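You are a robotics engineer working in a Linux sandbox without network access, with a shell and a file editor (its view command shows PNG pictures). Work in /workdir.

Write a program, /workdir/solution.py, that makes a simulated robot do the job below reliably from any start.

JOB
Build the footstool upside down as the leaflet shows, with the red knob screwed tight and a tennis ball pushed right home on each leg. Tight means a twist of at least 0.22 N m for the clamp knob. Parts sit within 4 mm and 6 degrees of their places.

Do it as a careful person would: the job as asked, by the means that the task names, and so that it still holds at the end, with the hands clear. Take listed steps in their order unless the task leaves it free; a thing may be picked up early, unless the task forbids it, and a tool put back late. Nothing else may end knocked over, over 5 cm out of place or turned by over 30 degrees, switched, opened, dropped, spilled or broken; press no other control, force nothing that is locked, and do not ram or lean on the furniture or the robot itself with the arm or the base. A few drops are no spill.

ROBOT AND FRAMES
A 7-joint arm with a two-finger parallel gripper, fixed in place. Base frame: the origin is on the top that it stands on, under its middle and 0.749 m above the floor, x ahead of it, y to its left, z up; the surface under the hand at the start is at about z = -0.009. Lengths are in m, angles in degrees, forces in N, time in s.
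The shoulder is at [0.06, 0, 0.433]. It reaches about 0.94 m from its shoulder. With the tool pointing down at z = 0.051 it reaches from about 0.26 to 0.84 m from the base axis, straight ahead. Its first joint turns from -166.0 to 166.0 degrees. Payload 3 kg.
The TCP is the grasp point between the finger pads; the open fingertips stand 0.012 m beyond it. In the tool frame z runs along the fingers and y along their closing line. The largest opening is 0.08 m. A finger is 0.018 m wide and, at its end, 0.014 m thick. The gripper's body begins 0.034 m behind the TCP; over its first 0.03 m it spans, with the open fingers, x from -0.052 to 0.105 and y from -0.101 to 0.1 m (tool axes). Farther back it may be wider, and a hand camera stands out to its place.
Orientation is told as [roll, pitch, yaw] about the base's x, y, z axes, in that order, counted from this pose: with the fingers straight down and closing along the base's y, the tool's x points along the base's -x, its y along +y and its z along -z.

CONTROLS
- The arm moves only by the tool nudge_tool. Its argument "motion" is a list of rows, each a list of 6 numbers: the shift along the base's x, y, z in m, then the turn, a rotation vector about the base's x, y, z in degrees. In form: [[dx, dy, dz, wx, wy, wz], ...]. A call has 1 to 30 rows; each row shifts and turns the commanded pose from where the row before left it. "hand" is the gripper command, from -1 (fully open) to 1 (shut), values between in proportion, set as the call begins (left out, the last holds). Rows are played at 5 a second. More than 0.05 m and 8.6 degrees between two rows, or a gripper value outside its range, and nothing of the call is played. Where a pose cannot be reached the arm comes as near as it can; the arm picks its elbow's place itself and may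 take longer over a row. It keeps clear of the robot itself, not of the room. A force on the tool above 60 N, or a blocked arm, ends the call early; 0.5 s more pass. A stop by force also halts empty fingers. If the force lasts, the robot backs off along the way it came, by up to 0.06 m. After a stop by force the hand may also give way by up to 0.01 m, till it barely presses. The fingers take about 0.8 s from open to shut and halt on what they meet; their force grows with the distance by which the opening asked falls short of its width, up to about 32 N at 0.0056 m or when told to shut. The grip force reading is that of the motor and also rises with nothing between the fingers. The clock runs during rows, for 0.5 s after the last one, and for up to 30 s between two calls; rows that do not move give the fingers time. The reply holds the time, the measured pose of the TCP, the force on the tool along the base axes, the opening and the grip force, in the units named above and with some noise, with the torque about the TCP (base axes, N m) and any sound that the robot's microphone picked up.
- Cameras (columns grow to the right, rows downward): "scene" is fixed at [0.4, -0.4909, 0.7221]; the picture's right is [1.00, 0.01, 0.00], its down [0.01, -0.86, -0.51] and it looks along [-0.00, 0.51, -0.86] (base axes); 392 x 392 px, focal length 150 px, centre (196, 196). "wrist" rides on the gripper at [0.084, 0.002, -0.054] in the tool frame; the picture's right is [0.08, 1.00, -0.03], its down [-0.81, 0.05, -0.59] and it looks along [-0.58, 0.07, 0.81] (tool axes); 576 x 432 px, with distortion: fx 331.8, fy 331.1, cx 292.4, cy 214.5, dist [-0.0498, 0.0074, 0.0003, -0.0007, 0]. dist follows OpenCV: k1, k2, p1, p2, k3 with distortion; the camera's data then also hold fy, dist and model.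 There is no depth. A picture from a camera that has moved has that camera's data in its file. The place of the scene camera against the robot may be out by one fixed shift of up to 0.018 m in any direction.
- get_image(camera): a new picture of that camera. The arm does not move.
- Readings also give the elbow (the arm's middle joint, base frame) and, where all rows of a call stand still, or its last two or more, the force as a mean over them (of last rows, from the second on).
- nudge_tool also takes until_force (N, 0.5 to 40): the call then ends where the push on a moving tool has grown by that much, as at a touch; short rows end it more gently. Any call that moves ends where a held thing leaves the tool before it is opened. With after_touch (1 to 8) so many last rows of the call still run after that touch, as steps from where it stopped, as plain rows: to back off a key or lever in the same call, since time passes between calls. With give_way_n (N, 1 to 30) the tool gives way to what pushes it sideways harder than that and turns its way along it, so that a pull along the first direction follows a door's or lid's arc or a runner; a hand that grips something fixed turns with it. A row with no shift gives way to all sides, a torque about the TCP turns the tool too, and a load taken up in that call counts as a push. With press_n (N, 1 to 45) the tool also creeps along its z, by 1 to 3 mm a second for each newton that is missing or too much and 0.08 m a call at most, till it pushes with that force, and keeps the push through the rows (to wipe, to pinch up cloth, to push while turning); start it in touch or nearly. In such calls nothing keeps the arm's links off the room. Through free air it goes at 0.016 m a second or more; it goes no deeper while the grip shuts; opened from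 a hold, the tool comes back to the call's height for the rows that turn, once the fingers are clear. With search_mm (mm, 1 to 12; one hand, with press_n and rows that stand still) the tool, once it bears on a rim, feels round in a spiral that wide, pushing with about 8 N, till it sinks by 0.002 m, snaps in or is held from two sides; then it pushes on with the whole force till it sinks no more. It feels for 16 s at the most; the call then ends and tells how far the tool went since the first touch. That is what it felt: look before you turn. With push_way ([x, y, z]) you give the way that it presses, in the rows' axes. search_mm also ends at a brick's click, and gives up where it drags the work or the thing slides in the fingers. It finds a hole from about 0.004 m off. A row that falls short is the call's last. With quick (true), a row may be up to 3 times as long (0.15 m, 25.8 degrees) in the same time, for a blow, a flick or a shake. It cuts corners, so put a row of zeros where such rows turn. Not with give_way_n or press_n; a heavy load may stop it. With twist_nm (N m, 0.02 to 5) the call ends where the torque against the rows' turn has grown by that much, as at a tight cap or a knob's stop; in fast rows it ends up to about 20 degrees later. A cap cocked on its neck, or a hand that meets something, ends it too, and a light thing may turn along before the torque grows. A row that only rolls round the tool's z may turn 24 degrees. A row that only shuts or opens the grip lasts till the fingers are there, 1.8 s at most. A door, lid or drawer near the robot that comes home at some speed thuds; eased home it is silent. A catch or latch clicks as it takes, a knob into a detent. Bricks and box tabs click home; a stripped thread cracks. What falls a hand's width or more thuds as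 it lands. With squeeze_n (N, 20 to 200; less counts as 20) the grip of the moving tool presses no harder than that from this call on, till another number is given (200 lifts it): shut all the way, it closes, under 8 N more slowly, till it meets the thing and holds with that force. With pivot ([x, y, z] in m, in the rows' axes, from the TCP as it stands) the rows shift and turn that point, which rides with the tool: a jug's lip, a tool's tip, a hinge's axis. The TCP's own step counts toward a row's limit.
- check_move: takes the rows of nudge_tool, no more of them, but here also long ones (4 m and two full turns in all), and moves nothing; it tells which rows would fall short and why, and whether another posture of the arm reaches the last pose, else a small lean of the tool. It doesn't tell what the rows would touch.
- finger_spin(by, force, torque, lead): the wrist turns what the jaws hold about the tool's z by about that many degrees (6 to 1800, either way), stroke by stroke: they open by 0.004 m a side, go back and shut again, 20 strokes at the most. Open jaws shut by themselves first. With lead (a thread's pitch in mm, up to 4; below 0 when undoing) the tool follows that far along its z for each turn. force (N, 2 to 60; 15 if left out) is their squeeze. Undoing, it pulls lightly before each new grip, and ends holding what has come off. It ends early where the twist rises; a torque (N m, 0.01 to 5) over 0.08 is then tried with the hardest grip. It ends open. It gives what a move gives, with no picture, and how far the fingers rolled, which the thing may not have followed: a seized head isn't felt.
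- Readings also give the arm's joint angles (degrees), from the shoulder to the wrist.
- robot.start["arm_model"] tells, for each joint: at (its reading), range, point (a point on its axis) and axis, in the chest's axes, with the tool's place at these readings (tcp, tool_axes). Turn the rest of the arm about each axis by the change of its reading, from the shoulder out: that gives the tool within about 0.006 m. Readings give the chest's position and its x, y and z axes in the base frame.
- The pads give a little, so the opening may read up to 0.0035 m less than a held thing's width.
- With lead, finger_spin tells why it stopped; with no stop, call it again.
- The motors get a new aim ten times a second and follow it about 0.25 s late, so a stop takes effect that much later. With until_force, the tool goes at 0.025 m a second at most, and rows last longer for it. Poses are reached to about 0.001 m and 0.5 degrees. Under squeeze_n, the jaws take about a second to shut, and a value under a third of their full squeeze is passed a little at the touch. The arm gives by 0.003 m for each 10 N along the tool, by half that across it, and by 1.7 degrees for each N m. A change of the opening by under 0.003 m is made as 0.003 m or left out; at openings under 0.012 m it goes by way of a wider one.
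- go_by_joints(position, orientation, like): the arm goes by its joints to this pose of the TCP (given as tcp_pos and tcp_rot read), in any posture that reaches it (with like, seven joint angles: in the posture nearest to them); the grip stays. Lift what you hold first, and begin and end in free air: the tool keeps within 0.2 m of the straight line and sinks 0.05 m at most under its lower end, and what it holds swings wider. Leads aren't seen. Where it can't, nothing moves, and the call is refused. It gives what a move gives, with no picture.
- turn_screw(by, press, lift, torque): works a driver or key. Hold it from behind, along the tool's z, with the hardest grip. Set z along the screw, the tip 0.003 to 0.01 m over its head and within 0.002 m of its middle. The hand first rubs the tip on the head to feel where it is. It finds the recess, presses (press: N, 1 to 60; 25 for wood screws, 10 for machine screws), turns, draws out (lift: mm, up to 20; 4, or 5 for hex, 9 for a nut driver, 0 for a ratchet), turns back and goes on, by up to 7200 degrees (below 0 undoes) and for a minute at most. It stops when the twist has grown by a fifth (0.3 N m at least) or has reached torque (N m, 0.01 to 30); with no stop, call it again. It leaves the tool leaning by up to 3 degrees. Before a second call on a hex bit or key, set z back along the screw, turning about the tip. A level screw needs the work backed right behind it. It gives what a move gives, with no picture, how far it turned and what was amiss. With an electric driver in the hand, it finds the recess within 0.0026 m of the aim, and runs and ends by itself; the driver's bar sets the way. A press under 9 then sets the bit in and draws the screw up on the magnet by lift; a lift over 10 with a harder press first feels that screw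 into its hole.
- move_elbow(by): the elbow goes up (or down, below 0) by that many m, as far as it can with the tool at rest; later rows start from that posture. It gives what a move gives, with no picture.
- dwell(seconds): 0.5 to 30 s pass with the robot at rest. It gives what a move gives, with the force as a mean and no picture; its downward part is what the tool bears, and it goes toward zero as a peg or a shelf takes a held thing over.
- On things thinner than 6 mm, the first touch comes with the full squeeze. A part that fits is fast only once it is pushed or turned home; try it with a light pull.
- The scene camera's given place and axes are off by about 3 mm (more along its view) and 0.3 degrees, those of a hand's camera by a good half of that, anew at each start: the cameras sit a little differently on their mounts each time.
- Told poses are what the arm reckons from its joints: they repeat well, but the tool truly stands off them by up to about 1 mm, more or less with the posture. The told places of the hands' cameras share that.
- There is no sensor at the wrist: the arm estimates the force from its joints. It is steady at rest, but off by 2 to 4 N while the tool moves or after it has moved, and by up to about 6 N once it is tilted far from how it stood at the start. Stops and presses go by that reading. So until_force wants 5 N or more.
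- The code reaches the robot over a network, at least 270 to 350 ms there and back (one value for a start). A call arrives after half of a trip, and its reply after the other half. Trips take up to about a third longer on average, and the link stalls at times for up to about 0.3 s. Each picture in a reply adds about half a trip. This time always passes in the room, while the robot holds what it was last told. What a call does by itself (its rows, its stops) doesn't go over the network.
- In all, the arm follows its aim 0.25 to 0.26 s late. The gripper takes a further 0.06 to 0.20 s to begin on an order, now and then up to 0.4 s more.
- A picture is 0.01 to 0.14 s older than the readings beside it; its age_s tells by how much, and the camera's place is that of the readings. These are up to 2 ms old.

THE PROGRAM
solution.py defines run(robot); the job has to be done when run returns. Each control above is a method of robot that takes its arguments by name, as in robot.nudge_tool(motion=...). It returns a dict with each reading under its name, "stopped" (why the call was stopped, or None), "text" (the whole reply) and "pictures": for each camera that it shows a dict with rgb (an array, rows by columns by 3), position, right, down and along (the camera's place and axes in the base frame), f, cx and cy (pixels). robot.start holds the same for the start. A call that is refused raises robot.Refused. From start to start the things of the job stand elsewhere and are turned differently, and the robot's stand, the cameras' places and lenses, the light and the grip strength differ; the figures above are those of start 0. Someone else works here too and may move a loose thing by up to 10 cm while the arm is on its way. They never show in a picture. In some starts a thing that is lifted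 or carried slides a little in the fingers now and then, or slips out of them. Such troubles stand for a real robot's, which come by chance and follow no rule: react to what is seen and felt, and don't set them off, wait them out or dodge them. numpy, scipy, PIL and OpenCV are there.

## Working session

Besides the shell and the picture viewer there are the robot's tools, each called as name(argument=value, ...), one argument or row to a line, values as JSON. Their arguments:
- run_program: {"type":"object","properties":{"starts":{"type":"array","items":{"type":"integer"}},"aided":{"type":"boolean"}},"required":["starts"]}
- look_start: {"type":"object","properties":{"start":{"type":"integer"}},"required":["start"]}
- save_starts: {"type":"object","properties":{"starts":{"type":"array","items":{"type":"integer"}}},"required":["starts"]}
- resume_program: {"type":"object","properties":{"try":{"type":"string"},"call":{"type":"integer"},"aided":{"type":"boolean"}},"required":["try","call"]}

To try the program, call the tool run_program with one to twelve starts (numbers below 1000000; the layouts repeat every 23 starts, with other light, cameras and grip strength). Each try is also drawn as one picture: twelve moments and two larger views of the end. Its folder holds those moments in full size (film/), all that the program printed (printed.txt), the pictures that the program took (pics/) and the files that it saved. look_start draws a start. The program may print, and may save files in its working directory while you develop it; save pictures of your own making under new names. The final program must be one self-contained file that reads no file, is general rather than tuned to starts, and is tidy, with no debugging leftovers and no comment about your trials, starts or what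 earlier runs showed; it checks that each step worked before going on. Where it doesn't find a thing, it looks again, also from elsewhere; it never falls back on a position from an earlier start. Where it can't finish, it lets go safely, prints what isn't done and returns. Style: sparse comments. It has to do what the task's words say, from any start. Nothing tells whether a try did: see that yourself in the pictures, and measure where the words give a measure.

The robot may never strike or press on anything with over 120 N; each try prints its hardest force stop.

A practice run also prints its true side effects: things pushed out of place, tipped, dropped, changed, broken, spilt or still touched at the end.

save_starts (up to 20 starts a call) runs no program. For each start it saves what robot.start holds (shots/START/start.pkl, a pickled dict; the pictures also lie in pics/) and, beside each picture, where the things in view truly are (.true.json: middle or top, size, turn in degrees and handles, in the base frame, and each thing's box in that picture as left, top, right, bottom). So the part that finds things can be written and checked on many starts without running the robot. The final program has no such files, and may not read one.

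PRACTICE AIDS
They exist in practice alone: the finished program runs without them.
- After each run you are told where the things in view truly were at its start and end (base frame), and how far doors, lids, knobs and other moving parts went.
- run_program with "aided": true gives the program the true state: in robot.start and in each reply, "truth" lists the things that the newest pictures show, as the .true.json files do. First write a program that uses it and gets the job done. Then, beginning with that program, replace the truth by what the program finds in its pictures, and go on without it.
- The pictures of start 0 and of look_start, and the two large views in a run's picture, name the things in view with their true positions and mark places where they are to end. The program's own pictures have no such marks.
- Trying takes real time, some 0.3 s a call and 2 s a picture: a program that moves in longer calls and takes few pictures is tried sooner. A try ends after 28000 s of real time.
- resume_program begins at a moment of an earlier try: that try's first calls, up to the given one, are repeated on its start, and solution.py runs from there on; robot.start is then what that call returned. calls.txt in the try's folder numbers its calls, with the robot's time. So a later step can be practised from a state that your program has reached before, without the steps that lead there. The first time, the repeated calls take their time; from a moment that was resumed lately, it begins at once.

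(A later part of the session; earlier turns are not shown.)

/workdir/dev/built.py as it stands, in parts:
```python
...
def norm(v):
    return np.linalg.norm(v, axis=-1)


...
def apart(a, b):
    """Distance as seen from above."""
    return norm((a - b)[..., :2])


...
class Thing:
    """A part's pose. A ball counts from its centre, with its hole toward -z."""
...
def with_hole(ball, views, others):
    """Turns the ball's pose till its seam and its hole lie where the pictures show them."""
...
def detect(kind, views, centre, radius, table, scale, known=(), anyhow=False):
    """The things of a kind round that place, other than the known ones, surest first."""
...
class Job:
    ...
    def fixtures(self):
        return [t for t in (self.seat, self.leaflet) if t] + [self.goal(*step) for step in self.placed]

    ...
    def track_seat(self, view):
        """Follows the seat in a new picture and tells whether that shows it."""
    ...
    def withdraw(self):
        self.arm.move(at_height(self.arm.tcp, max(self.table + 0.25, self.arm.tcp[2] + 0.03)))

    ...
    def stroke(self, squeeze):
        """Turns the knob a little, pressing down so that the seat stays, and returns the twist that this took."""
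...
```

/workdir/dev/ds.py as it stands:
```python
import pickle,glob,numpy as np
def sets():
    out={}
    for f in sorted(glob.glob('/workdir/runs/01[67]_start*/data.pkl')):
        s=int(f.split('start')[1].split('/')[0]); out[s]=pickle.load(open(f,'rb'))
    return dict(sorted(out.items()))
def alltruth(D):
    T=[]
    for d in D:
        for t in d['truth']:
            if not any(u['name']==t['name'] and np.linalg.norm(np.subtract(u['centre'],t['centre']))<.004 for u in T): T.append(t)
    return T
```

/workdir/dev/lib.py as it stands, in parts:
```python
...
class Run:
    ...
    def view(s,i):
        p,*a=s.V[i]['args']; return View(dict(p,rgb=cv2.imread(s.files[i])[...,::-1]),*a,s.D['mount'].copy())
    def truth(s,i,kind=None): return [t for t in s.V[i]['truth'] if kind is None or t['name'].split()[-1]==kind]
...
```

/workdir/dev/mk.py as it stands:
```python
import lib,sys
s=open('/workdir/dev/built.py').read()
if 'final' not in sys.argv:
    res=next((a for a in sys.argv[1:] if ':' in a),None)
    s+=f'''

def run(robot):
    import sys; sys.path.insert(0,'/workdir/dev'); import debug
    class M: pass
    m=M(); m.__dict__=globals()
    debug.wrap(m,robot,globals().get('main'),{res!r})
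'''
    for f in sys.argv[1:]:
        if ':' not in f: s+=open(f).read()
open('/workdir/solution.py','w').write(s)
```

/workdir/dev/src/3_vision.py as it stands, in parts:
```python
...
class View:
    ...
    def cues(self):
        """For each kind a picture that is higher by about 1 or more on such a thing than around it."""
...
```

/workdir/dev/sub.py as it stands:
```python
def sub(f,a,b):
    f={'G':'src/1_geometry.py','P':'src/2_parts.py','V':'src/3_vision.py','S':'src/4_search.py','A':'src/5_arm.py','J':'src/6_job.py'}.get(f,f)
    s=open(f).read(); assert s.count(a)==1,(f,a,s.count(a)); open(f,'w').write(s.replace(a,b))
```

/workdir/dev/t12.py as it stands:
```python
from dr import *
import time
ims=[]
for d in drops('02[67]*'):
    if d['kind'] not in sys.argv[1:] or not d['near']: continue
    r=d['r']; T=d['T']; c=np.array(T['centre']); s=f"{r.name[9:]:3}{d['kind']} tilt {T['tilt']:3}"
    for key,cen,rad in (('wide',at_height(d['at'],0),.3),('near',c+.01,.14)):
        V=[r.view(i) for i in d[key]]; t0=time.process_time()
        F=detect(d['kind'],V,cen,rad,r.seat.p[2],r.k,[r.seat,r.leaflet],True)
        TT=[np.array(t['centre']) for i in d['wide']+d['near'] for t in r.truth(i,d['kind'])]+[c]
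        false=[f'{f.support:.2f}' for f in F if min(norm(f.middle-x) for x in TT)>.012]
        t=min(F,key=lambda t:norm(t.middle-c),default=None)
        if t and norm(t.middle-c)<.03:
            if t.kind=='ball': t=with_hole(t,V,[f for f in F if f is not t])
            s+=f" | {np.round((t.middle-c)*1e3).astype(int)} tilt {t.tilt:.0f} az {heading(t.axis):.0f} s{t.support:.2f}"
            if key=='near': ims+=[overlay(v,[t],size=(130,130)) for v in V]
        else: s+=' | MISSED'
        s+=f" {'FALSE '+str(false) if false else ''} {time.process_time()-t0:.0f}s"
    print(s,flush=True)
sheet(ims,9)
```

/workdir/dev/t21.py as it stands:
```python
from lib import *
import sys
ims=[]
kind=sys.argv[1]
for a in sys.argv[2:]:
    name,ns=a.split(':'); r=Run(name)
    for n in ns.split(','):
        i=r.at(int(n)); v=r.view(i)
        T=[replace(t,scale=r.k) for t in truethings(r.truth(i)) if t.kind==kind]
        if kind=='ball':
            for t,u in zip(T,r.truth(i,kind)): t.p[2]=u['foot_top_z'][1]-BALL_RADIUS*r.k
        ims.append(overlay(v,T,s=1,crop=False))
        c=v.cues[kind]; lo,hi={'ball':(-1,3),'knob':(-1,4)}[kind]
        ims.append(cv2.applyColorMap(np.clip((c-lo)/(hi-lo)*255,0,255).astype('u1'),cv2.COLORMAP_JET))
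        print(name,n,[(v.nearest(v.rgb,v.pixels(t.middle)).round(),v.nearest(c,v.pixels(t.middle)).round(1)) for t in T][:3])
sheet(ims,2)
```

```bash
cd /workdir/dev; python3 - <<'E'
from sub import sub
sub('S',"view.cues['knob'] > 1.2","view.cues['knob'] > 1.1")
sub('S',"view.cues['felt'] > 1.1","view.cues['felt'] > 1.2")
E
cat > t14.py <<'E'
from lib import *
import sys,time
from multiprocessing import Pool
kind=sys.argv[1]; anyhow='any' in sys.argv
def one(d):
    r=Run(d); E=[];S=[];miss=[];false=[]
    TT=[t for v in r.V for t in v['truth'] if t['name'].split()[-1]==kind]
    for st in r.D['stocks'][:24]:
        if len(st['views'])>3: continue
        here=[t for i in st['views'] for t in r.truth(i,kind) if apart(np.array(t['centre']),st['centre'])<.01]
        if not here or here[0]['tilt']>8: continue
        seat=Thing(**st['seat']); j=Job.__new__(Job); j.seat=seat; j.leaflet=r.leaflet; j.done=j.placed=st['done']
        V=[r.view(i) for i in st['views']]; c=np.array(here[0]['centre'])
        F=detect(kind,V,st['centre'],st['radius'],seat.p[2],seat.scale,j.fixtures(),anyhow)
        t=min(F,key=lambda t:norm(t.middle-c),default=None)
        if t and kind=='ball' and anyhow: t=with_hole(t,V,j.fixtures()+[f for f in F if f is not t])
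        if not t or norm(t.middle-c)>.008 or t.tilt>8: miss.append((r.name,st['views'][0],t and round(t.tilt))); continue
        E.append((t.middle-c)*1e3); S.append(t.support)
        false+=[(r.name,st['views'][0],round(f.support*100),round(f.tilt)) for f in F if min(norm(f.middle-x['centre']) for x in TT)>.012]
    return E,S,miss,false
pat=[a for a in sys.argv[2:] if a!='any'] or ['02[45]']
R=Pool(4).map(one,[os.path.dirname(f) for p in pat for f in sorted(glob.glob(f'/workdir/runs/{p}*/data.pkl'))],1)
E,S,miss,false=(sum((r[i] for r in R),[]) for i in range(4))
E=np.array(E); print(len(E),'rms',np.sqrt((E**2).mean(0)),'max',np.abs(E).max(0),'support',np.percentile(S,[0,5,50]),'\nmiss',miss,'\nfalse',false)
E
nproc; time python3 t14.py ball any 024 025 031 036; time python3 t12.py ball | tail -25
```

```text
2
133 rms [0.67 0.75 1.59] max [1.87 1.99 2.95] support [0.96 0.99 1.  ] 
miss [] 
false []
18 ball tilt   0 | [ 1  1 -1] tilt 0 az 0 s1.00  2s | [ 1  1 -1] tilt 0 az 0 s1.00  2s
18 ball tilt 166 | [0 1 2] tilt 166 az 29 s0.93  2s | [0 1 2] tilt 167 az 37 s0.95  2s
18 ball tilt   0 | [0 1 1] tilt 0 az 0 s0.94  2s | [0 0 0] tilt 0 az 0 s0.96  2s
11 ball tilt 107 | [-2  0  1] tilt 108 az 27 s0.92  2s | [-2  0  0] tilt 107 az 27 s0.95  1s
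11 ball tilt 138 | [1 0 1] tilt 139 az -152 s1.00  2s | [1 0 1] tilt 139 az -152 s0.97  2s
13 ball tilt   0 | [ 1  0 -2] tilt 0 az 0 s0.97  2s | [ 1  0 -2] tilt 0 az 0 s1.00  2s
13 ball tilt 122 | [1 0 1] tilt 122 az 30 s0.98  2s | [0 0 0] tilt 122 az 31 s0.97  1s
19 ball tilt   0 | [ 1 -1 -2] tilt 0 az 0 s1.00  2s | [ 1 -1 -1] tilt 0 az 0 s1.00  2s
19 ball tilt  32 | [ 2 -2 -2] tilt 32 az -170 s1.00  2s | [ 2 -2 -2] tilt 32 az -174 s1.00  2s
20 ball tilt 106 | [2 0 2] tilt 104 az -159 s0.84  2s | [2 0 1] tilt 106 az -160 s0.87  2s
20 ball tilt  92 | [ 0 -1  2] tilt 90 az 80 s0.88  2s | [ 0 -1  1] tilt 88 az -101 s0.93  2s
22 ball tilt  60 | [-1 -1  1] tilt 60 az 56 s0.90  2s | [-1 -1  0] tilt 59 az 55 s0.91  2s
4  ball tilt 126 | [0 0 2] tilt 126 az -46 s0.95  2s | [0 0 2] tilt 126 az -46 s0.93  2s
4  ball tilt  72 | [ 0 -2  0] tilt 71 az 63 s0.87  2s | [ 0 -2  0] tilt 71 az 63 s0.87  2s
real	3m6.302s
user	5m56.390s
sys	0m4.455s

real	0m53.610s
user	0m55.768s
sys	0m1.986s
```

```bash
cd /workdir/dev; python3 - <<'E'
from sub import sub
sub('S',"'knob': 0.75, 'ball': 0.5}","'knob': 0.75, 'ball': 0.65}")
E
for s in 35 36 37 44 39 40; do echo == $s; grep -E "finge|INSPECT knob|TIGHT" ../runs/036_start$s/log.txt | cut -c1-230; done
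```

```text
== 35
PRINT Setback: the brace slipped out of the fingers.
 INSPECT knob 0 6.4
  #185 finge by=540 force=20 torqu=0.2 lead=0.1 -> t430 [542.5 387.2 148.3] [-0.1  0.3 -5. ] F [ 1.8 -1.9 -1.7] Tz 0.12 gap 50.6  [540.0, 4]
  #187 finge by=540 force=20 torqu=0.2 lead=0.1 -> t472 [543.5 386.9 149. ] [-0.1  0.4 -5.2] F [ 0.4  0.5 -1.8] Tz -0.13 gap 50.2  [540.0, 5]
  #189 finge by=540 force=20 torqu=0.2 lead=0.1 -> t522 [542.8 387.1 147.2] [-0.2  1.1 38. ] F [-0.1  0.5 -2.2] Tz -0.02 gap 50.2 the twist at the wrist rose to the torque ask [482.0, 6]
 INSPECT knob 0 0.9
TIGHT False [0.07, -0.02, 0.03, -0.01, -0.09, -0.03, 0.01]
  #286 finge by=540 force=20 torqu=0.2 lead=0.1 -> t666 [543.9 387.7 149.5] [ 0.1  0.1 16.8] F [ 1.5  0.5 -3.1] Tz 0.02 gap 50.6 the twist at the wrist rose to the torque ask [292.0, 4]
 INSPECT knob 0 -0.3
TIGHT True [0.45, 0.54]
== 36
 INSPECT knob 0 5.7
  #171 finge by=540 force=20 torqu=0.2 lead=0.1 -> t422 [511.4  81.8 137.5] [  0.    0.5 -62.2] F [ 1.8 -1.3 -0.7] Tz 0.06 gap 48.3  [540.0, 4]
  #173 finge by=540 force=20 torqu=0.2 lead=0.1 -> t466 [511.5  81.2 138.2] [ -0.6  -0.1 -62.6] F [ 1.3 -0.6 -1.4] Tz -0.04 gap 48.3  [540.0, 4]
  #175 finge by=540 force=20 torqu=0.2 lead=0.1 -> t522 [512.9  81.3 137.1] [ 0.1  0.6 78.3] F [ 1.   0.2 -2.8] Tz -0.06 gap 48.3 the twist at the wrist rose to the torque ask [433.0, 6]
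 INSPECT knob 0 1.3
TIGHT False [-0.04, 0.0, 0.06, 0.02, 0.0, 0.05, 0.04]
  #273 finge by=540 force=20 torqu=0.2 lead=0.1 -> t669 [514.6  81.1 138.3] [ 0.1  0.3 17.6] F [ 0.7 -0.7 -0.2] Tz 0.09 gap 48.8 the twist at the wrist rose to the torque ask [220.0, 4]
 INSPECT knob 0 -0.1
TIGHT True [0.2, 0.47, 0.65]
== 37
 INSPECT knob 0 5.7
  #193 finge by=540 force=20 torqu=0.2 lead=0.1 -> t496 [ 355.2 -108.6  142.4] [   0.2    0.2 -101. ] F [ 0.5 -1.3  0.4] Tz -0.04 gap 48.6 the twist at the wrist rose to the torque ask [519.0, 7]
 INSPECT knob 0 3.9
TIGHT False [0.06, -0.08, 0.07, -0.02, 0.02, 0.05, 0.04]
  #293 finge by=540 force=20 torqu=0.2 lead=0.1 -> t672 [ 355.5 -109.8  143.5] [-0.1  0.2  6.2] F [0.2 0.  0.1] Tz -0.03 gap 48.6  [540.0, 5]
  #295 finge by=540 force=20 torqu=0.2 lead=0.1 -> t716 [ 355.9 -109.6  142.8] [0.  0.  5.4] F [-2.6 -0.1 -0.3] Tz -0.12 gap 48.6  [540.0, 5]
  #297 finge by=540 force=20 torqu=0.2 lead=0.1 -> t734 [ 354.9 -109.5  144.1] [  0.    0.2 -88.9] F [ 0.8  0.3 -1. ] Tz -0.05 gap 48.6 the twist at the wrist rose to the torque ask [85.0, 3]
 INSPECT knob 0 0.2
TIGHT True [0.39, 0.5]
== 44
 INSPECT knob 0 6.5
  #167 finge by=540 force=20 torqu=0.2 lead=0.1 -> t430 [504.3 507.4 138.4] [ 0.2  0.  62.7] F [-0.6 -1.7  2.4] Tz -0.03 gap 50.7  [540.0, 8]
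  #169 finge by=540 force=20 torqu=0.2 lead=0.1 -> t494 [502.9 508.2 138.7] [ 0.4 -0.1 48.9] F [ 1.3 -0.7  1.1] Tz -0.09 gap 50.7  [540.0, 8]
  #171 finge by=540 force=20 torqu=0.2 lead=0.1 -> t554 [500.8 507.7 138.7] [ 0.2 -0.4 93. ] F [-0.5 -1.   2.4] Tz 0.02 gap 50.6 the twist at the wrist rose to the torque ask [485.0, 8]
 INSPECT knob 0 2.1
TIGHT False [0.04, -0.03, 0.03, 0.0, 0.08, 0.01, 0.04]
  #272 finge by=540 force=20 torqu=0.2 lead=0.1 -> t725 [498.7 508.9 138.2] [  0.2  -0.3 -11.9] F [ 0.4 -0.6  2.4] Tz 0.03 gap 49.8 the twist at the wrist rose to the torque ask [344.0, 6]
 INSPECT knob 0 0.2
TIGHT False [-0.02, 0.03, 0.01, 0.02, -0.01, -0.0, -0.01]
  #369 finge by=540 force=20 torqu=0.2 lead=0.1 -> t866 [497.7 508.8 139.8] [  0.1   0.  -30. ] F [ 0.4 -0.3  0.1] Tz -0.11 gap 49.3 the twist at the wrist rose to the torque ask [135.0, 3]
 INSPECT knob 0 -0.3
TIGHT True [0.32, 0.7]
== 39
 INSPECT knob 0 5.4
  #189 finge by=540 force=20 torqu=0.2 lead=0.1 -> t448 [639.1 279.9 140. ] [ 0.3 -0.1  4.9] F [-0.7  1.6  2.4] Tz 0.01 gap 48.3  [540.0, 4]
  #191 finge by=540 force=20 torqu=0.2 lead=0.1 -> t492 [638.3 280.4 139.5] [0.  0.  3.9] F [-2.1 -0.1  0.9] Tz 0.02 gap 48.3  [540.0, 5]
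  #193 finge by=540 force=20 torqu=0.2 lead=0.1 -> t537 [638.8 280.2 139.1] [0.5 0.1 3.1] F [-0.2  0.6  0.9] Tz -0.02 gap 48.3  [540.0, 5]
  #195 finge by=540 force=20 torqu=0.2 lead=0.1 -> t566 [638.6 279.5 140.6] [-0.1 -0.3 73.1] F [-0.9  2.7  1.4] Tz -0.03 gap 48.3 the twist at the wrist rose to the torque ask [164.0, 4]
 INSPECT knob 0 0.2
TIGHT True [0.35, 0.22, 0.26, 0.27, 0.44]
== 40
 INSPECT knob 0 7.0
  #173 finge by=540 force=20 torqu=0.2 lead=0.1 -> t408 [352.6 611.9 135.3] [  0.   -0.1 -57.2] F [ 0.6  1.5 -1.5] Tz 0.18 gap 47.9  [540.0, 4]
  #175 finge by=540 force=20 torqu=0.2 lead=0.1 -> t453 [353.  611.4 134.1] [  0.    0.  -57.5] F [ 0.5  1.1 -0.8] Tz 0.03 gap 47.9  [540.0, 4]
  #177 finge by=540 force=20 torqu=0.2 lead=0.1 -> t497 [353.1 611.3 134.5] [  0.    0.3 -57.6] F [ 0.8  1.2 -1.6] Tz 0.04 gap 47.5  [540.0, 4]
  #178 finge by=540 force=20 torqu=0.2 lead=0.1 -> t540 [353.2 611.  134. ] [ -0.1   0.6 -58.2] F [ 0.7  2.5 -1.9] Tz 0.1 gap 47.5  [540.0, 4]
  #180 finge by=540 force=20 torqu=0.2 lead=0.1 -> t591 [353.1 610.9 133.7] [ -0.7   0.2 149.4] F [ 0.5  2.3 -2.8] Tz 0.04 gap 47.5 the twist at the wrist rose to the torque ask [389.0, 5]
 INSPECT knob 0 -0.0
TIGHT True [0.17, 0.44, 0.22, 0.12, 0.31, 0.36]
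```

```bash
cd /workdir/dev; python3 - <<'E'
from sub import sub
sub('J',"""        arm, firm = self.arm, 0
""","""        arm, twists = self.arm, []
""")
sub('J',"""            firm += self.stroke(squeeze) > least
            if firm == 2 or not self.track_seat(arm.view()):
                break
        self.withdraw()
        return firm == 2
""","""            twists.append(self.stroke(squeeze))
            tight = sum(twist > least for twist in twists) == 2
            free = len(twists) > 2 and max(twists) < 0.12
            if tight or free or not self.track_seat(arm.view()):
                break
        self.withdraw()
        return tight
""")
sub('J',"""        for squeeze, least in ((30, 0.32), (34, 0.3), (38, 0.27), (38, 0.24)):
""","""        for squeeze, least in ((30, 0.32), (32, 0.31), (35, 0.3), (38, 0.28), (38, 0.26), (38, 0.24)):
""")
E
python3 mk.py; python3 t14.py knob any 031 036; python3 t14.py brace any 031 036;  python3 t14.py leg 036
```

```text
19 rms [0.57 0.65 0.86] max [0.99 1.46 2.36] support [0.97 0.97 1.  ] 
miss [] 
false []
21 rms [0.52 0.41 1.02] max [1.06 1.47 2.61] support [0.95 0.96 0.99] 
miss [('031_start31', 54, None), ('031_start31', 56, None), ('031_start31', 71, None), ('031_start31', 73, None), ('031_start31', 88, None), ('031_start31', 90, None), ('031_start31', 105, None), ('031_start31', 107, None), ('031_start31', 122, None), ('031_start31', 124, None), ('031_start32', 59, None), ('031_start32', 61, None)] 
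false []
41 rms [0.56 0.58 0.89] max [1.71 1.46 1.84] support [0.69 0.81 0.94] 
miss [] 
false []
```

run_program(
  starts=[38,41,147,134,25,31,32,34,100,123],
  aided=true,
)

```text
start 38: the program ran to its end; ended at 1441 s after 624 calls; force stops 0; side effects: none; picture: runs/041_start38/film.png
truly, at the start (base frame, m): footstool leg middle [0.624, 0.096, 0.081], turned -76.0 degrees; footstool leg middle [0.165, -0.416, 0.081], turned 30.0 degrees; footstool leg middle [0.578, 0.043, 0.081], turned -1.0 degrees; footstool leg middle [0.11, -0.46, 0.081], turned -173.0 degrees; cross brace middle [0.064, -0.308, 0.009], turned 132.0 degrees; tennis ball middle [0.548, 0.137, 0.032], turned -170.0 degrees; tennis ball middle [0.481, 0.063, 0.032], turned 143.0 degrees; tennis ball middle [0.473, 0.204, 0.032], turned 118.0 degrees; tennis ball middle [0.406, 0.129, 0.032], turned 121.0 degrees; tennis ball tray middle [0.503, 0.11, 0.011], turned -132.0 degrees; footstool leaflet middle [0.686, -0.067, 0.123], turned -135.0 degrees; footstool seat middle [0.315, -0.117, 0.065], turned -136.0 degrees
truly, at the end (base frame, m): footstool leg middle [0.436, -0.134, 0.101], turned -74.0 degrees; footstool leg middle [0.349, -0.038, 0.101], turned 132.0 degrees; footstool leg middle [0.34, -0.221, 0.101], turned -80.0 degrees; footstool leg middle [0.253, -0.126, 0.101], turned -131.0 degrees; cross brace middle [0.344, -0.13, 0.114], turned 132.0 degrees; tennis ball middle [0.548, 0.137, 0.032], turned -170.0 degrees; tennis ball middle [0.253, -0.125, 0.156], turned 96.0 degrees; tennis ball middle [0.34, -0.221, 0.156], turned -11.0 degrees; tennis ball middle [0.349, -0.038, 0.156], turned 112.0 degrees; clamp knob middle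 [0.344, -0.13, 0.133], turned -132.0 degrees

start 41: the program ran to its end; ended at 856 s after 313 calls; force stops 0; side effects: none; picture: runs/041_start41/film.png
truly, at the start (base frame, m): footstool leg middle [0.82, 0.249, 0.074], turned -25.0 degrees; footstool leg middle [0.348, -0.242, 0.074], turned 33.0 degrees; footstool leg middle [0.772, 0.199, 0.074], turned 104.0 degrees; footstool leg middle [0.289, -0.277, 0.074], turned -3.0 degrees; cross brace middle [0.289, -0.126, 0.003], turned 25.0 degrees; tennis ball middle [0.746, 0.293, 0.026], turned -143.0 degrees; tennis ball middle [0.677, 0.222, 0.026], turned 127.0 degrees; tennis ball middle [0.675, 0.362, 0.026], turned 2.0 degrees; tennis ball middle [0.607, 0.291, 0.026], turned 151.0 degrees; footstool seat middle [0.5, 0.048, 0.059], turned 172.0 degrees; tennis ball tray middle [0.701, 0.268, 0.005], turned -134.0 degrees; footstool leaflet middle [0.886, 0.109, 0.114], turned -134.0 degrees
truly, at the end (base frame, m): footstool leg middle [0.575, 0.1, 0.093], turned 36.0 degrees; footstool leg middle [0.428, -0.005, 0.094], turned 34.0 degrees; footstool leg middle [0.555, -0.026, 0.093], turned 95.0 degrees; footstool leg middle [0.449, 0.121, 0.093], turned -3.0 degrees; cross brace middle [0.501, 0.048, 0.106], turned 81.0 degrees; tennis ball middle [0.576, 0.1, 0.147], turned -87.0 degrees; tennis ball middle [0.428, -0.005, 0.148], turned 88.0 degrees; tennis ball middle [0.555, -0.026, 0.148], turned 21.0 degrees; tennis ball middle [0.449, 0.121, 0.148], turned 172.0 degrees; clamp knob middle [0.501, 0.047, 0.125], turned -82.0 degrees; footstool seat middle [0.501, 0.047, 0.059], turned 171.0 degrees; tennis ball tray middle [0.701, 0.268, 0.005], turned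 -134.0 degrees; footstool leaflet middle [0.886, 0.109, 0.114], turned -134.0 degrees

start 147: the program ran to its end; ended at 930 s after 354 calls; force stops 1, the hardest at 75 N; side effects: none; picture: runs/041_start147/film.png
truly, at the start (base frame, m): footstool leg middle [0.587, 0.182, 0.078], turned -40.0 degrees; footstool leg middle [0.239, -0.299, 0.078], turned -165.0 degrees; footstool leg middle [0.575, 0.125, 0.078], turned -124.0 degrees; footstool leg middle [0.211, -0.361, 0.078], turned -84.0 degrees; cross brace middle [0.133, -0.257, 0.008], turned -105.0 degrees; tennis ball middle [0.538, 0.214, 0.031], turned 152.0 degrees; tennis ball middle [0.479, 0.137, 0.031], turned 173.0 degrees; tennis ball middle [0.526, 0.347, 0.027], turned -43.0 degrees; tennis ball middle [0.402, 0.196, 0.031], turned 173.0 degrees; clamp knob middle [0.331, -0.29, 0.008], turned 50.0 degrees; tennis ball tray middle [0.497, 0.184, 0.011], turned -127.0 degrees
truly, at the end (base frame, m): footstool leg middle [0.454, -0.052, 0.098], turned -68.0 degrees; footstool leg middle [0.37, 0.044, 0.098], turned -63.0 degrees; footstool leg middle [0.358, -0.135, 0.098], turned 157.0 degrees; footstool leg middle [0.275, -0.039, 0.098], turned -23.0 degrees; cross brace middle [0.364, -0.046, 0.11], turned -49.0 degrees; tennis ball middle [0.358, -0.135, 0.151], turned 103.0 degrees; tennis ball middle [0.275, -0.039, 0.151], turned 104.0 degrees; tennis ball middle [0.454, -0.052, 0.151], turned -132.0 degrees; tennis ball middle [0.37, 0.044, 0.152], turned -176.0 degrees; clamp knob middle [0.364, -0.046, 0.13], turned 77.0 degrees; footstool seat middle [0.364, -0.046, 0.063], turned -139.0 degrees; footstool leaflet middle [0.701, 0.049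, 0.127], turned -127.0 degrees; tennis ball tray middle [0.498, 0.185, 0.011], turned -127.0 degrees; brace tray middle [0.151, -0.257, 0.011], turned -115.0 degrees

start 134: the program ran to its end; ended at 932 s after 357 calls; force stops 0; side effects: none; picture: runs/041_start134/film.png
truly, at the start (base frame, m): footstool leg middle [0.786, 0.407, 0.072], turned -28.0 degrees; footstool leg middle [0.372, -0.121, 0.072], turned -172.0 degrees; footstool leg middle [0.748, 0.352, 0.072], turned 101.0 degrees; footstool leg middle [0.324, -0.168, 0.072], turned -68.0 degrees; cross brace middle [0.279, -0.025, 0.003], turned 44.0 degrees; tennis ball middle [0.708, 0.438, 0.025], turned -23.0 degrees; tennis ball middle [0.653, 0.359, 0.025], turned -150.0 degrees; tennis ball middle [0.629, 0.492, 0.025], turned -118.0 degrees; tennis ball middle [0.574, 0.413, 0.025], turned -148.0 degrees; clamp knob middle [0.423, -0.095, 0.007], turned -172.0 degrees; footstool seat middle [0.504, 0.167, 0.057], turned -150.0 degrees; brace tray middle [0.305, -0.053, 0.006], turned -136.0 degrees; tennis ball tray middle [0.669, 0.406, 0.006], turned -124.0 degrees
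truly, at the end (base frame, m): footstool leg middle [0.586, 0.136, 0.091], turned -33.0 degrees; footstool leg middle [0.421, 0.197, 0.091], turned -68.0 degrees; footstool leg middle [0.473, 0.084, 0.091], turned 96.0 degrees; footstool leg middle [0.534, 0.25, 0.091], turned 47.0 degrees; cross brace middle [0.504, 0.167, 0.104], turned 115.0 degrees; tennis ball middle [0.587, 0.137, 0.144], turned 22.0 degrees; tennis ball middle [0.421, 0.197, 0.144], turned -115.0 degrees; tennis ball middle [0.473, 0.084, 0.144], turned -133.0 degrees; tennis ball middle [0.534, 0.25, 0.144], turned 177.0 degrees; clamp knob middle [0.504, 0.166, 0.123], turned 123.0 degrees; footstool seat middle [0.504, 0.166, 0.057], turned -155.0 degrees; footstool leaflet middle [0.876, 0.266, 0.119], turned -127.0 degrees; tennis ball tray middle [0.668, 0.406, 0.006], turned -124.0 degrees; brace tray middle [0.304, -0.051, 0.006], turned -135.0 degrees

start 25: the program ran to its end; ended at 1001 s after 370 calls; force stops 0; side effects: none; picture: runs/041_start25/film.png
truly, at the start (base frame, m): footstool leg middle [0.623, 0.098, 0.079], turned 11.0 degrees; footstool leg middle [0.209, -0.381, 0.079], turned 139.0 degrees; footstool leg middle [0.575, 0.047, 0.079], turned -134.0 degrees; footstool leg middle [0.17, -0.439, 0.079], turned -171.0 degrees; cross brace middle [0.09, -0.315, 0.007], turned 67.0 degrees; tennis ball middle [0.548, 0.142, 0.03], turned 94.0 degrees; tennis ball middle [0.479, 0.07, 0.03], turned 7.0 degrees; tennis ball middle [0.511, 0.219, 0.03], turned 88.0 degrees; tennis ball middle [0.407, 0.138, 0.03], turned 89.0 degrees; clamp knob middle [0.261, -0.329, 0.011], turned -37.0 degrees; tennis ball tray middle [0.503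, 0.116, 0.01], turned -134.0 degrees
truly, at the end (base frame, m): footstool leg middle [0.43, -0.176, 0.099], turned -54.0 degrees; footstool leg middle [0.396, -0.051, 0.099], turned -106.0 degrees; footstool leg middle [0.305, -0.21, 0.099], turned 170.0 degrees; footstool leg middle [0.271, -0.086, 0.099], turned -144.0 degrees; cross brace middle [0.351, -0.13, 0.112], turned 106.0 degrees; tennis ball middle [0.431, -0.176, 0.153], turned 20.0 degrees; tennis ball middle [0.271, -0.086, 0.155], turned -62.0 degrees; tennis ball middle [0.305, -0.21, 0.154], turned 34.0 degrees; tennis ball middle [0.396, -0.051, 0.153], turned 22.0 degrees; clamp knob middle [0.35, -0.13, 0.131], turned -130.0 degrees; footstool seat middle [0.35, -0.13, 0.064], turned -164.0 degrees; footstool leaflet middle [0.7, -0.037, 0.118], turned -131.0 degrees; tennis ball tray middle [0.503, 0.115, 0.01], turned -134.0 degrees; brace tray middle [0.126, -0.325, 0.01], turned -124.0 degrees

start 31: the program ran to its end; ended at 964 s after 355 calls; force stops 0; side effects: none; picture: runs/041_start31/film.png
truly, at the start (base frame, m): footstool leg middle [0.093, -0.701, 0.08], turned 38.0 degrees; footstool leg middle [0.194, -0.024, 0.08], turned -50.0 degrees; footstool leg middle [0.101, -0.633, 0.08], turned 107.0 degrees; footstool leg middle [0.19, 0.045, 0.08], turned 2.0 degrees; cross brace middle [0.339, -0.003, 0.009], turned -89.0 degrees; tennis ball middle [0.179, -0.691, 0.032], turned -127.0 degrees; tennis ball middle [0.189, -0.593, 0.032], turned -148.0 degrees; tennis ball middle [0.276, -0.702, 0.032], turned -178.0 degrees; tennis ball middle [0.287, -0.604, 0.032], turned 79.0 degrees; clamp knob middle [0.196, -0.066, 0.013], turned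 -63.0 degrees; footstool leaflet middle [-0.054, -0.622, 0.124], turned 83.0 degrees; tennis ball tray middle [0.199, -0.643, 0.012], turned 84.0 degrees; footstool seat middle [0.203, -0.348, 0.065], turned 72.0 degrees
truly, at the end (base frame, m): footstool leg middle [0.281, -0.307, 0.099], turned 104.0 degrees; footstool leg middle [0.16, -0.267, 0.099], turned -156.0 degrees; footstool leg middle [0.241, -0.428, 0.099], turned 161.0 degrees; footstool leg middle [0.12, -0.388, 0.099], turned -97.0 degrees; cross brace middle [0.2, -0.347, 0.112], turned 162.0 degrees; tennis ball middle [0.241, -0.428, 0.153], turned -86.0 degrees; tennis ball middle [0.16, -0.267, 0.153], turned -166.0 degrees; tennis ball middle [0.281, -0.307, 0.153], turned -126.0 degrees; tennis ball middle [0.12, -0.388, 0.153], turned 11.0 degrees; clamp knob middle [0.201, -0.347, 0.131], turned 157.0 degrees; footstool seat middle [0.201, -0.347, 0.065], turned 72.0 degrees; brace tray middle [0.29, -0.017, 0.012], turned 93.0 degrees; tennis ball tray middle [0.199, -0.643, 0.012], turned 84.0 degrees

start 32: the program ran to its end; ended at 1016 s after 399 calls; force stops 0; side effects: none; picture: runs/041_start32/film.png
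truly, at the start (base frame, m): footstool leg middle [0.587, 0.182, 0.078], turned -40.0 degrees; footstool leg middle [0.239, -0.299, 0.078], turned -165.0 degrees; footstool leg middle [0.575, 0.125, 0.078], turned -124.0 degrees; footstool leg middle [0.211, -0.361, 0.078], turned -84.0 degrees; cross brace middle [0.133, -0.257, 0.008], turned -105.0 degrees; tennis ball middle [0.538, 0.214, 0.031], turned 152.0 degrees; tennis ball middle [0.479, 0.137, 0.031], turned 173.0 degrees; tennis ball middle [0.526, 0.347, 0.027], turned -43.0 degrees; tennis ball middle [0.402, 0.196, 0.031], turned 173.0 degrees; clamp knob middle [0.331, -0.29, 0.008], turned 50.0 degrees; tennis ball tray middle [0.497, 0.184, 0.011], turned -127.0 degrees; footstool leaflet middle [0.701, 0.049, 0.127], turned -127.0 degrees; footstool seat middle [0.33, -0.042, 0.063], turned -137.0 degrees
truly, at the end (base frame, m): footstool leg middle [0.465, -0.06, 0.098], turned -14.0 degrees; footstool leg middle [0.39, 0.043, 0.098], turned -72.0 degrees; footstool leg middle [0.362, -0.135, 0.098], turned 162.0 degrees; footstool leg middle [0.287, -0.032, 0.098], turned -28.0 degrees; cross brace middle [0.376, -0.046, 0.11], turned -54.0 degrees; tennis ball middle [0.362, -0.135, 0.151], turned 58.0 degrees; tennis ball middle [0.287, -0.033, 0.151], turned 93.0 degrees; tennis ball middle [0.465, -0.06, 0.151], turned 148.0 degrees; tennis ball middle [0.39, 0.042, 0.152], turned 119.0 degrees; clamp knob middle [0.376, -0.046, 0.13], turned 101.0 degrees; footstool seat middle [0.376, -0.046, 0.063], turned -144.0 degrees; footstool leaflet middle [0.705, 0.049, 0.127], turned -127.0 degrees; tennis ball tray middle [0.497, 0.184, 0.011], turned -127.0 degrees

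start 34: the program ran to its end; ended at 843 s after 333 calls; force stops 0; side effects: none; picture: runs/041_start34/film.png
truly, at the start (base frame, m): footstool leg middle [0.792, 0.113, 0.078], turned -64.0 degrees; footstool leg middle [0.267, -0.32, 0.078], turned 128.0 degrees; footstool leg middle [0.737, 0.07, 0.078], turned 91.0 degrees; footstool leg middle [0.217, -0.369, 0.078], turned 88.0 degrees; cross brace middle [0.173, -0.229, 0.007], turned 39.0 degrees; tennis ball middle [0.724, 0.168, 0.029], turned -8.0 degrees; tennis ball middle [0.646, 0.106, 0.029], turned 148.0 degrees; tennis ball middle [0.663, 0.246, 0.029], turned -106.0 degrees; tennis ball middle [0.584, 0.185, 0.029], turned -170.0 degrees; clamp knob middle [0.321, -0.257, 0.01], turned 42.0 degrees; tennis ball tray middle [0.676, 0.149, 0.009], turned -142.0 degrees; footstool seat middle [0.441, -0.04, 0.063], turned -176.0 degrees; footstool leaflet middle [0.832, -0.045, 0.125], turned -143.0 degrees
truly, at the end (base frame, m): footstool leg middle [0.51, -0.099, 0.098], turned -90.0 degrees; footstool leg middle [0.5, 0.03, 0.098], turned 132.0 degrees; footstool leg middle [0.381, -0.109, 0.098], turned 85.0 degrees; footstool leg middle [0.371, 0.021, 0.098], turned -137.0 degrees; cross brace middle [0.44, -0.039, 0.111], turned 94.0 degrees; tennis ball middle [0.51, -0.099, 0.153], turned -38.0 degrees; tennis ball middle [0.371, 0.02, 0.153], turned 82.0 degrees; tennis ball middle [0.381, -0.109, 0.153], turned 148.0 degrees; tennis ball middle [0.501, 0.03, 0.153], turned -146.0 degrees; clamp knob middle [0.441, -0.04, 0.131], turned -123.0 degrees; footstool seat middle [0.441, -0.04, 0.063], turned -176.0 degrees; footstool leaflet middle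 [0.832, -0.045, 0.125], turned -143.0 degrees; tennis ball tray middle [0.675, 0.149, 0.009], turned -142.0 degrees; brace tray middle [0.199, -0.248, 0.009], turned -136.0 degrees

start 100: the program ran to its end; ended at 1042 s after 403 calls; force stops 0; side effects: none; picture: runs/041_start100/film.png
truly, at the start (base frame, m): footstool leg middle [0.093, -0.701, 0.08], turned 38.0 degrees; footstool leg middle [0.194, -0.024, 0.08], turned -50.0 degrees; footstool leg middle [0.101, -0.633, 0.08], turned 107.0 degrees; footstool leg middle [0.19, 0.045, 0.08], turned 2.0 degrees; cross brace middle [0.339, -0.003, 0.009], turned -89.0 degrees; tennis ball middle [0.179, -0.691, 0.032], turned -127.0 degrees; tennis ball middle [0.189, -0.593, 0.032], turned -148.0 degrees; tennis ball middle [0.276, -0.702, 0.032], turned -178.0 degrees; tennis ball middle [0.287, -0.604, 0.032], turned 79.0 degrees; clamp knob middle [0.196, -0.066, 0.013], turned -63.0 degrees; footstool leaflet middle [-0.054, -0.622, 0.124], turned 83.0 degrees
truly, at the end (base frame, m): footstool leg middle [0.285, -0.296, 0.099], turned 138.0 degrees; footstool leg middle [0.162, -0.261, 0.099], turned -48.0 degrees; cross brace middle [0.205, -0.34, 0.112], turned 164.0 degrees; tennis ball middle [0.25, -0.419, 0.153], turned -143.0 degrees; tennis ball middle [0.162, -0.261, 0.153], turned -174.0 degrees; tennis ball middle [0.285, -0.297, 0.153], turned 156.0 degrees; tennis ball middle [0.127, -0.384, 0.153], turned 54.0 degrees; clamp knob middle [0.206, -0.34, 0.131], turned 138.0 degrees; footstool seat middle [0.206, -0.34, 0.065], turned 74.0 degrees; brace tray middle [0.29, -0.018, 0.012], turned 93.0 degrees; tennis ball tray middle [0.199, -0.644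, 0.012], turned 84.0 degrees

start 123: the program ran to its end; ended at 983 s after 354 calls; force stops 0; side effects: none; picture: runs/041_start123/film.png
truly, at the start (base frame, m): footstool leg middle [0.093, -0.701, 0.08], turned 38.0 degrees; footstool leg middle [0.194, -0.024, 0.08], turned -50.0 degrees; footstool leg middle [0.101, -0.633, 0.08], turned 107.0 degrees; footstool leg middle [0.19, 0.045, 0.08], turned 2.0 degrees; cross brace middle [0.339, -0.003, 0.009], turned -89.0 degrees; tennis ball middle [0.179, -0.691, 0.032], turned -127.0 degrees; tennis ball middle [0.189, -0.593, 0.032], turned -148.0 degrees; tennis ball middle [0.276, -0.702, 0.032], turned -178.0 degrees; tennis ball middle [0.287, -0.604, 0.032], turned 79.0 degrees; clamp knob middle [0.196, -0.066, 0.013], turned -63.0 degrees; footstool leaflet middle [-0.054, -0.622, 0.124], turned 83.0 degrees; footstool seat middle [0.203, -0.348, 0.065], turned 72.0 degrees; tennis ball tray middle [0.199, -0.643, 0.012], turned 84.0 degrees
truly, at the end (base frame, m): footstool leg middle [0.288, -0.304, 0.099], turned 70.0 degrees; footstool leg middle [0.166, -0.264, 0.099], turned -48.0 degrees; footstool leg middle [0.247, -0.425, 0.099], turned 158.0 degrees; footstool leg middle [0.126, -0.386, 0.099], turned -99.0 degrees; cross brace middle [0.207, -0.345, 0.112], turned 162.0 degrees; tennis ball middle [0.247, -0.425, 0.153], turned -54.0 degrees; tennis ball middle [0.166, -0.264, 0.153], turned -167.0 degrees; tennis ball middle [0.288, -0.304, 0.153], turned -107.0 degrees; tennis ball middle [0.126, -0.385, 0.153], turned 121.0 degrees; clamp knob middle [0.207, -0.345, 0.131], turned 32.0 degrees; footstool seat middle [0.207, -0.345, 0.065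], turned 72.0 degrees; brace tray middle [0.289, -0.021, 0.012], turned 92.0 degrees; tennis ball tray middle [0.198, -0.644, 0.012], turned 84.0 degrees
```

```bash
cd /workdir/dev; python3 ev.py 041; grep -nE "STEP|PRINT|GOT|PUTDOWN" ../runs/041_start38/log.txt | tail -32 | cut -c1-200
```

```text
== 041_start100 #53 got leg tilt 0.2/0 pitch 60; #64 findseat; #90 got leg tilt 0.2/0 pitch 60; #141 the leg was sliding out of the fingers.; #177 REAL SLIP; #212 got knob tilt 0.0/0 pitch 50; #212 putdown; #298 TIGHT True [0.03, 0.47, 0.52]; #403 The footstool is built.
== 041_start123 #52 got leg tilt 0.1/0 pitch 60; #65 findseat; #90 got leg tilt 0.1/0 pitch 60; #181 got knob tilt 0.0/0 pitch 50; #181 putdown; #250 TIGHT True [0.35, 0.65]; #354 The footstool is built.
== 041_start134 #122 got leg tilt 0.5/0 pitch 20; #234 TIGHT True [0.18, 0.35, 0.54]; #357 The footstool is built.
== 041_start147 #52 findseat; #85 got leg tilt 0.2/0 pitch 30; #226 TIGHT True [0.4, 0.54]; #258 FORCE 75; #271 got ball tilt 0.0/0 pitch 30; #354 The footstool is built.
== 041_start25 #52 findseat; #87 REAL SLIP; #100 got leg tilt 0.2/0 pitch 30; #235 TIGHT True [0.38, 0.43]; #273 got ball tilt 0.0/0 pitch 30; #286 findseat; #370 The footstool is built.
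== 041_start31 #53 got leg tilt 0.2/0 pitch 60; #82 got leg tilt 0.1/0 pitch 60; #170 got knob tilt 0.0/0 pitch 50; #170 putdown; #252 TIGHT True [0.26, 0.47, 0.76]; #355 The footstool is built.
== 041_start32 #53 findseat; #53 the seat is still too near.; #65 findseat; #104 got leg tilt 0.3/0 pitch 30; #113 stuck; #254 TIGHT True [0.34, 0.54]; #295 got ball tilt 0.0/0 pitch 30; #349 the ball has been moved.; #366 got ball tilt 122.6/122 pitch -63; #377 findseat x2; #399 The footstool is built.
== 041_start34 #135 REAL SLIP; #227 TIGHT True [0.42, 0.23, 0.36]; #333 The footstool is built.
== 041_start38 #52 findseat; #87 got leg tilt 0.2/0 pitch 30; #152 REAL SLIP; #239 TIGHT True [0.42, 0.48]; #279 got ball tilt 0.0/0 pitch 30; #361 the ball is nowhere to be seen. x8; #624 Not done: ball 4.
== 041_start41 #205 TIGHT True [0.33, 0.42]; #313 The footstool is built.
153: GOT leg [576.2  42.8   3.2] s0.85 err [ -1.3  -0.4 -62.3] tool [-1.1  0.2 62.3] tilt 0.4/0 yaw 0.0/-1.0 rel pitch 0 [  0.3   0.  132.7]
169:STEP leg 3 at #119 cpu 40
184: GOT leg [623.1  94.4   3.4] s0.86 err [ -0.7  -1.2 -63.1] tool [-0.1 -1.2 63.1] tilt 0.3/0 yaw -0.0/-76.0 rel pitch 0 [  0.3   0.  131.3]
197:STEP brace 0 at #139 cpu 43
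212:PRINT Setback: the brace slipped out of the fingers.
214:STEP brace 0 at #153 cpu 47
228: GOT brace [  63.  -306.5    1.9] s0.90 err [ -1.    0.5 -65.4] tool [ 0.5  0.9 65.4] tilt 0.0/0 yaw 42.9/133.0 rel pitch 0 [ 0.2  0.  10.9]
245:STEP knob 0 at #176 cpu 51
259: GOT knob [ 230.4 -384.9    2.7] s0.99 err [ -0.6   0.1 -63. ] tool [ 0.1  0.5 63. ] tilt 0.0/0 yaw 0.0/94.0 rel pitch 0 [ 0.1  0.  20.4]
320:STEP ball 0 at #239 cpu 61
336: GOT ball [405.5 128.1  31.9] s0.99 err [ -0.5   0.1 -63.8] tool [10.6  0.  62.9] tilt 0.0/0 yaw 0.0/120.0 rel pitch -10 [ 0.3 -0.   1.5]
360:STEP ball 1 at #267 cpu 66
375: GOT ball [481.   62.1  33.1] s0.83 err [ -0.    0.1 -62.6] tool [-31.2  -0.1  54.3] tilt 0.0/0 yaw 0.0/144.0 rel pitch 30 [0.8 0.  2.2]
400:STEP ball 2 at #296 cpu 70
414: GOT ball [471.8 201.6  32.1] s0.99 err [ -0.2  -0.4 -62.6] tool [-0.3  0.4 62.6] tilt 0.0/0 yaw 0.0/118.0 rel pitch 0 [0.  0.  1.1]
439:STEP ball 3 at #325 cpu 74
476:PRINT Setback: the ball is nowhere to be seen.
478:STEP ball 3 at #362 cpu 89
516:PRINT Setback: the ball is nowhere to be seen.
518:STEP ball 3 at #400 cpu 104
555:PRINT Setback: the ball is nowhere to be seen.
557:STEP ball 3 at #437 cpu 119
594:PRINT Setback: the ball is nowhere to be seen.
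596:STEP ball 3 at #474 cpu 136
633:PRINT Setback: the ball is nowhere to be seen.
635:STEP ball 3 at #511 cpu 152
672:PRINT Setback: the ball is nowhere to be seen.
674:STEP ball 3 at #548 cpu 169
711:PRINT Setback: the ball is nowhere to be seen.
713:STEP ball 3 at #585 cpu 183
751:PRINT Setback: the ball is nowhere to be seen.
754:PRINT Not done: ball 4.
```

View /workdir/runs/041_start38/film.png

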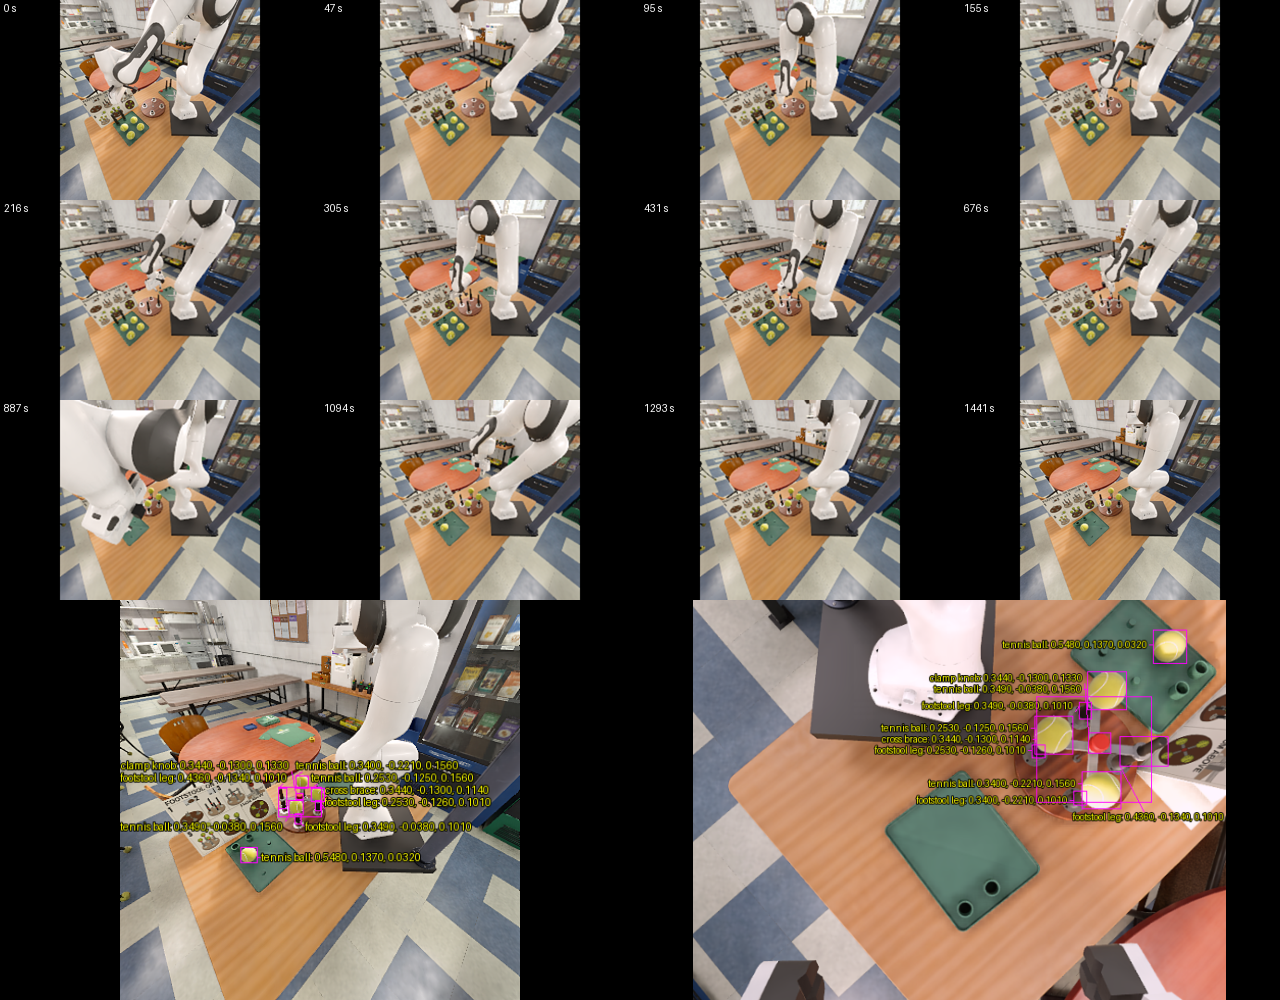

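```bash
cd /workdir/dev; sed -n 439,456p ../runs/041_start38/log.txt | cut -c1-100 | grep view; sed -i "s/c=v.cues\[kind\]/c=v.cues[{'ball':'felt'}.get(kind,kind)]/" t21.py; python3 t21.py ball 041_start38:328,330,332
```

```text
  #328 view 73
  #330 view 74
  #332 view 75
  #334 view 76
  #336 view 77
  #339 view 78
  #341 view 79
041_start38 328 [(array([121., 137., 128.], dtype=float32), np.float32(0.2)), (array([161., 145.,  50.], dtype=float32), np.float32(2.3)), (array([215., 200., 180.], dtype=float32), np.float32(-0.0))]
041_start38 330 [(array([103., 132., 120.], dtype=float32), np.float32(-0.1)), (array([191., 175.,  66.], dtype=float32), np.float32(2.2)), (array([168., 153.,  54.], dtype=float32), np.float32(2.3))]
041_start38 332 [(array([242., 218., 116.], dtype=float32), np.float32(1.3)), (array([206., 186.,  77.], dtype=float32), np.float32(1.9)), (array([230., 208.,  91.], dtype=float32), np.float32(1.8))]
```

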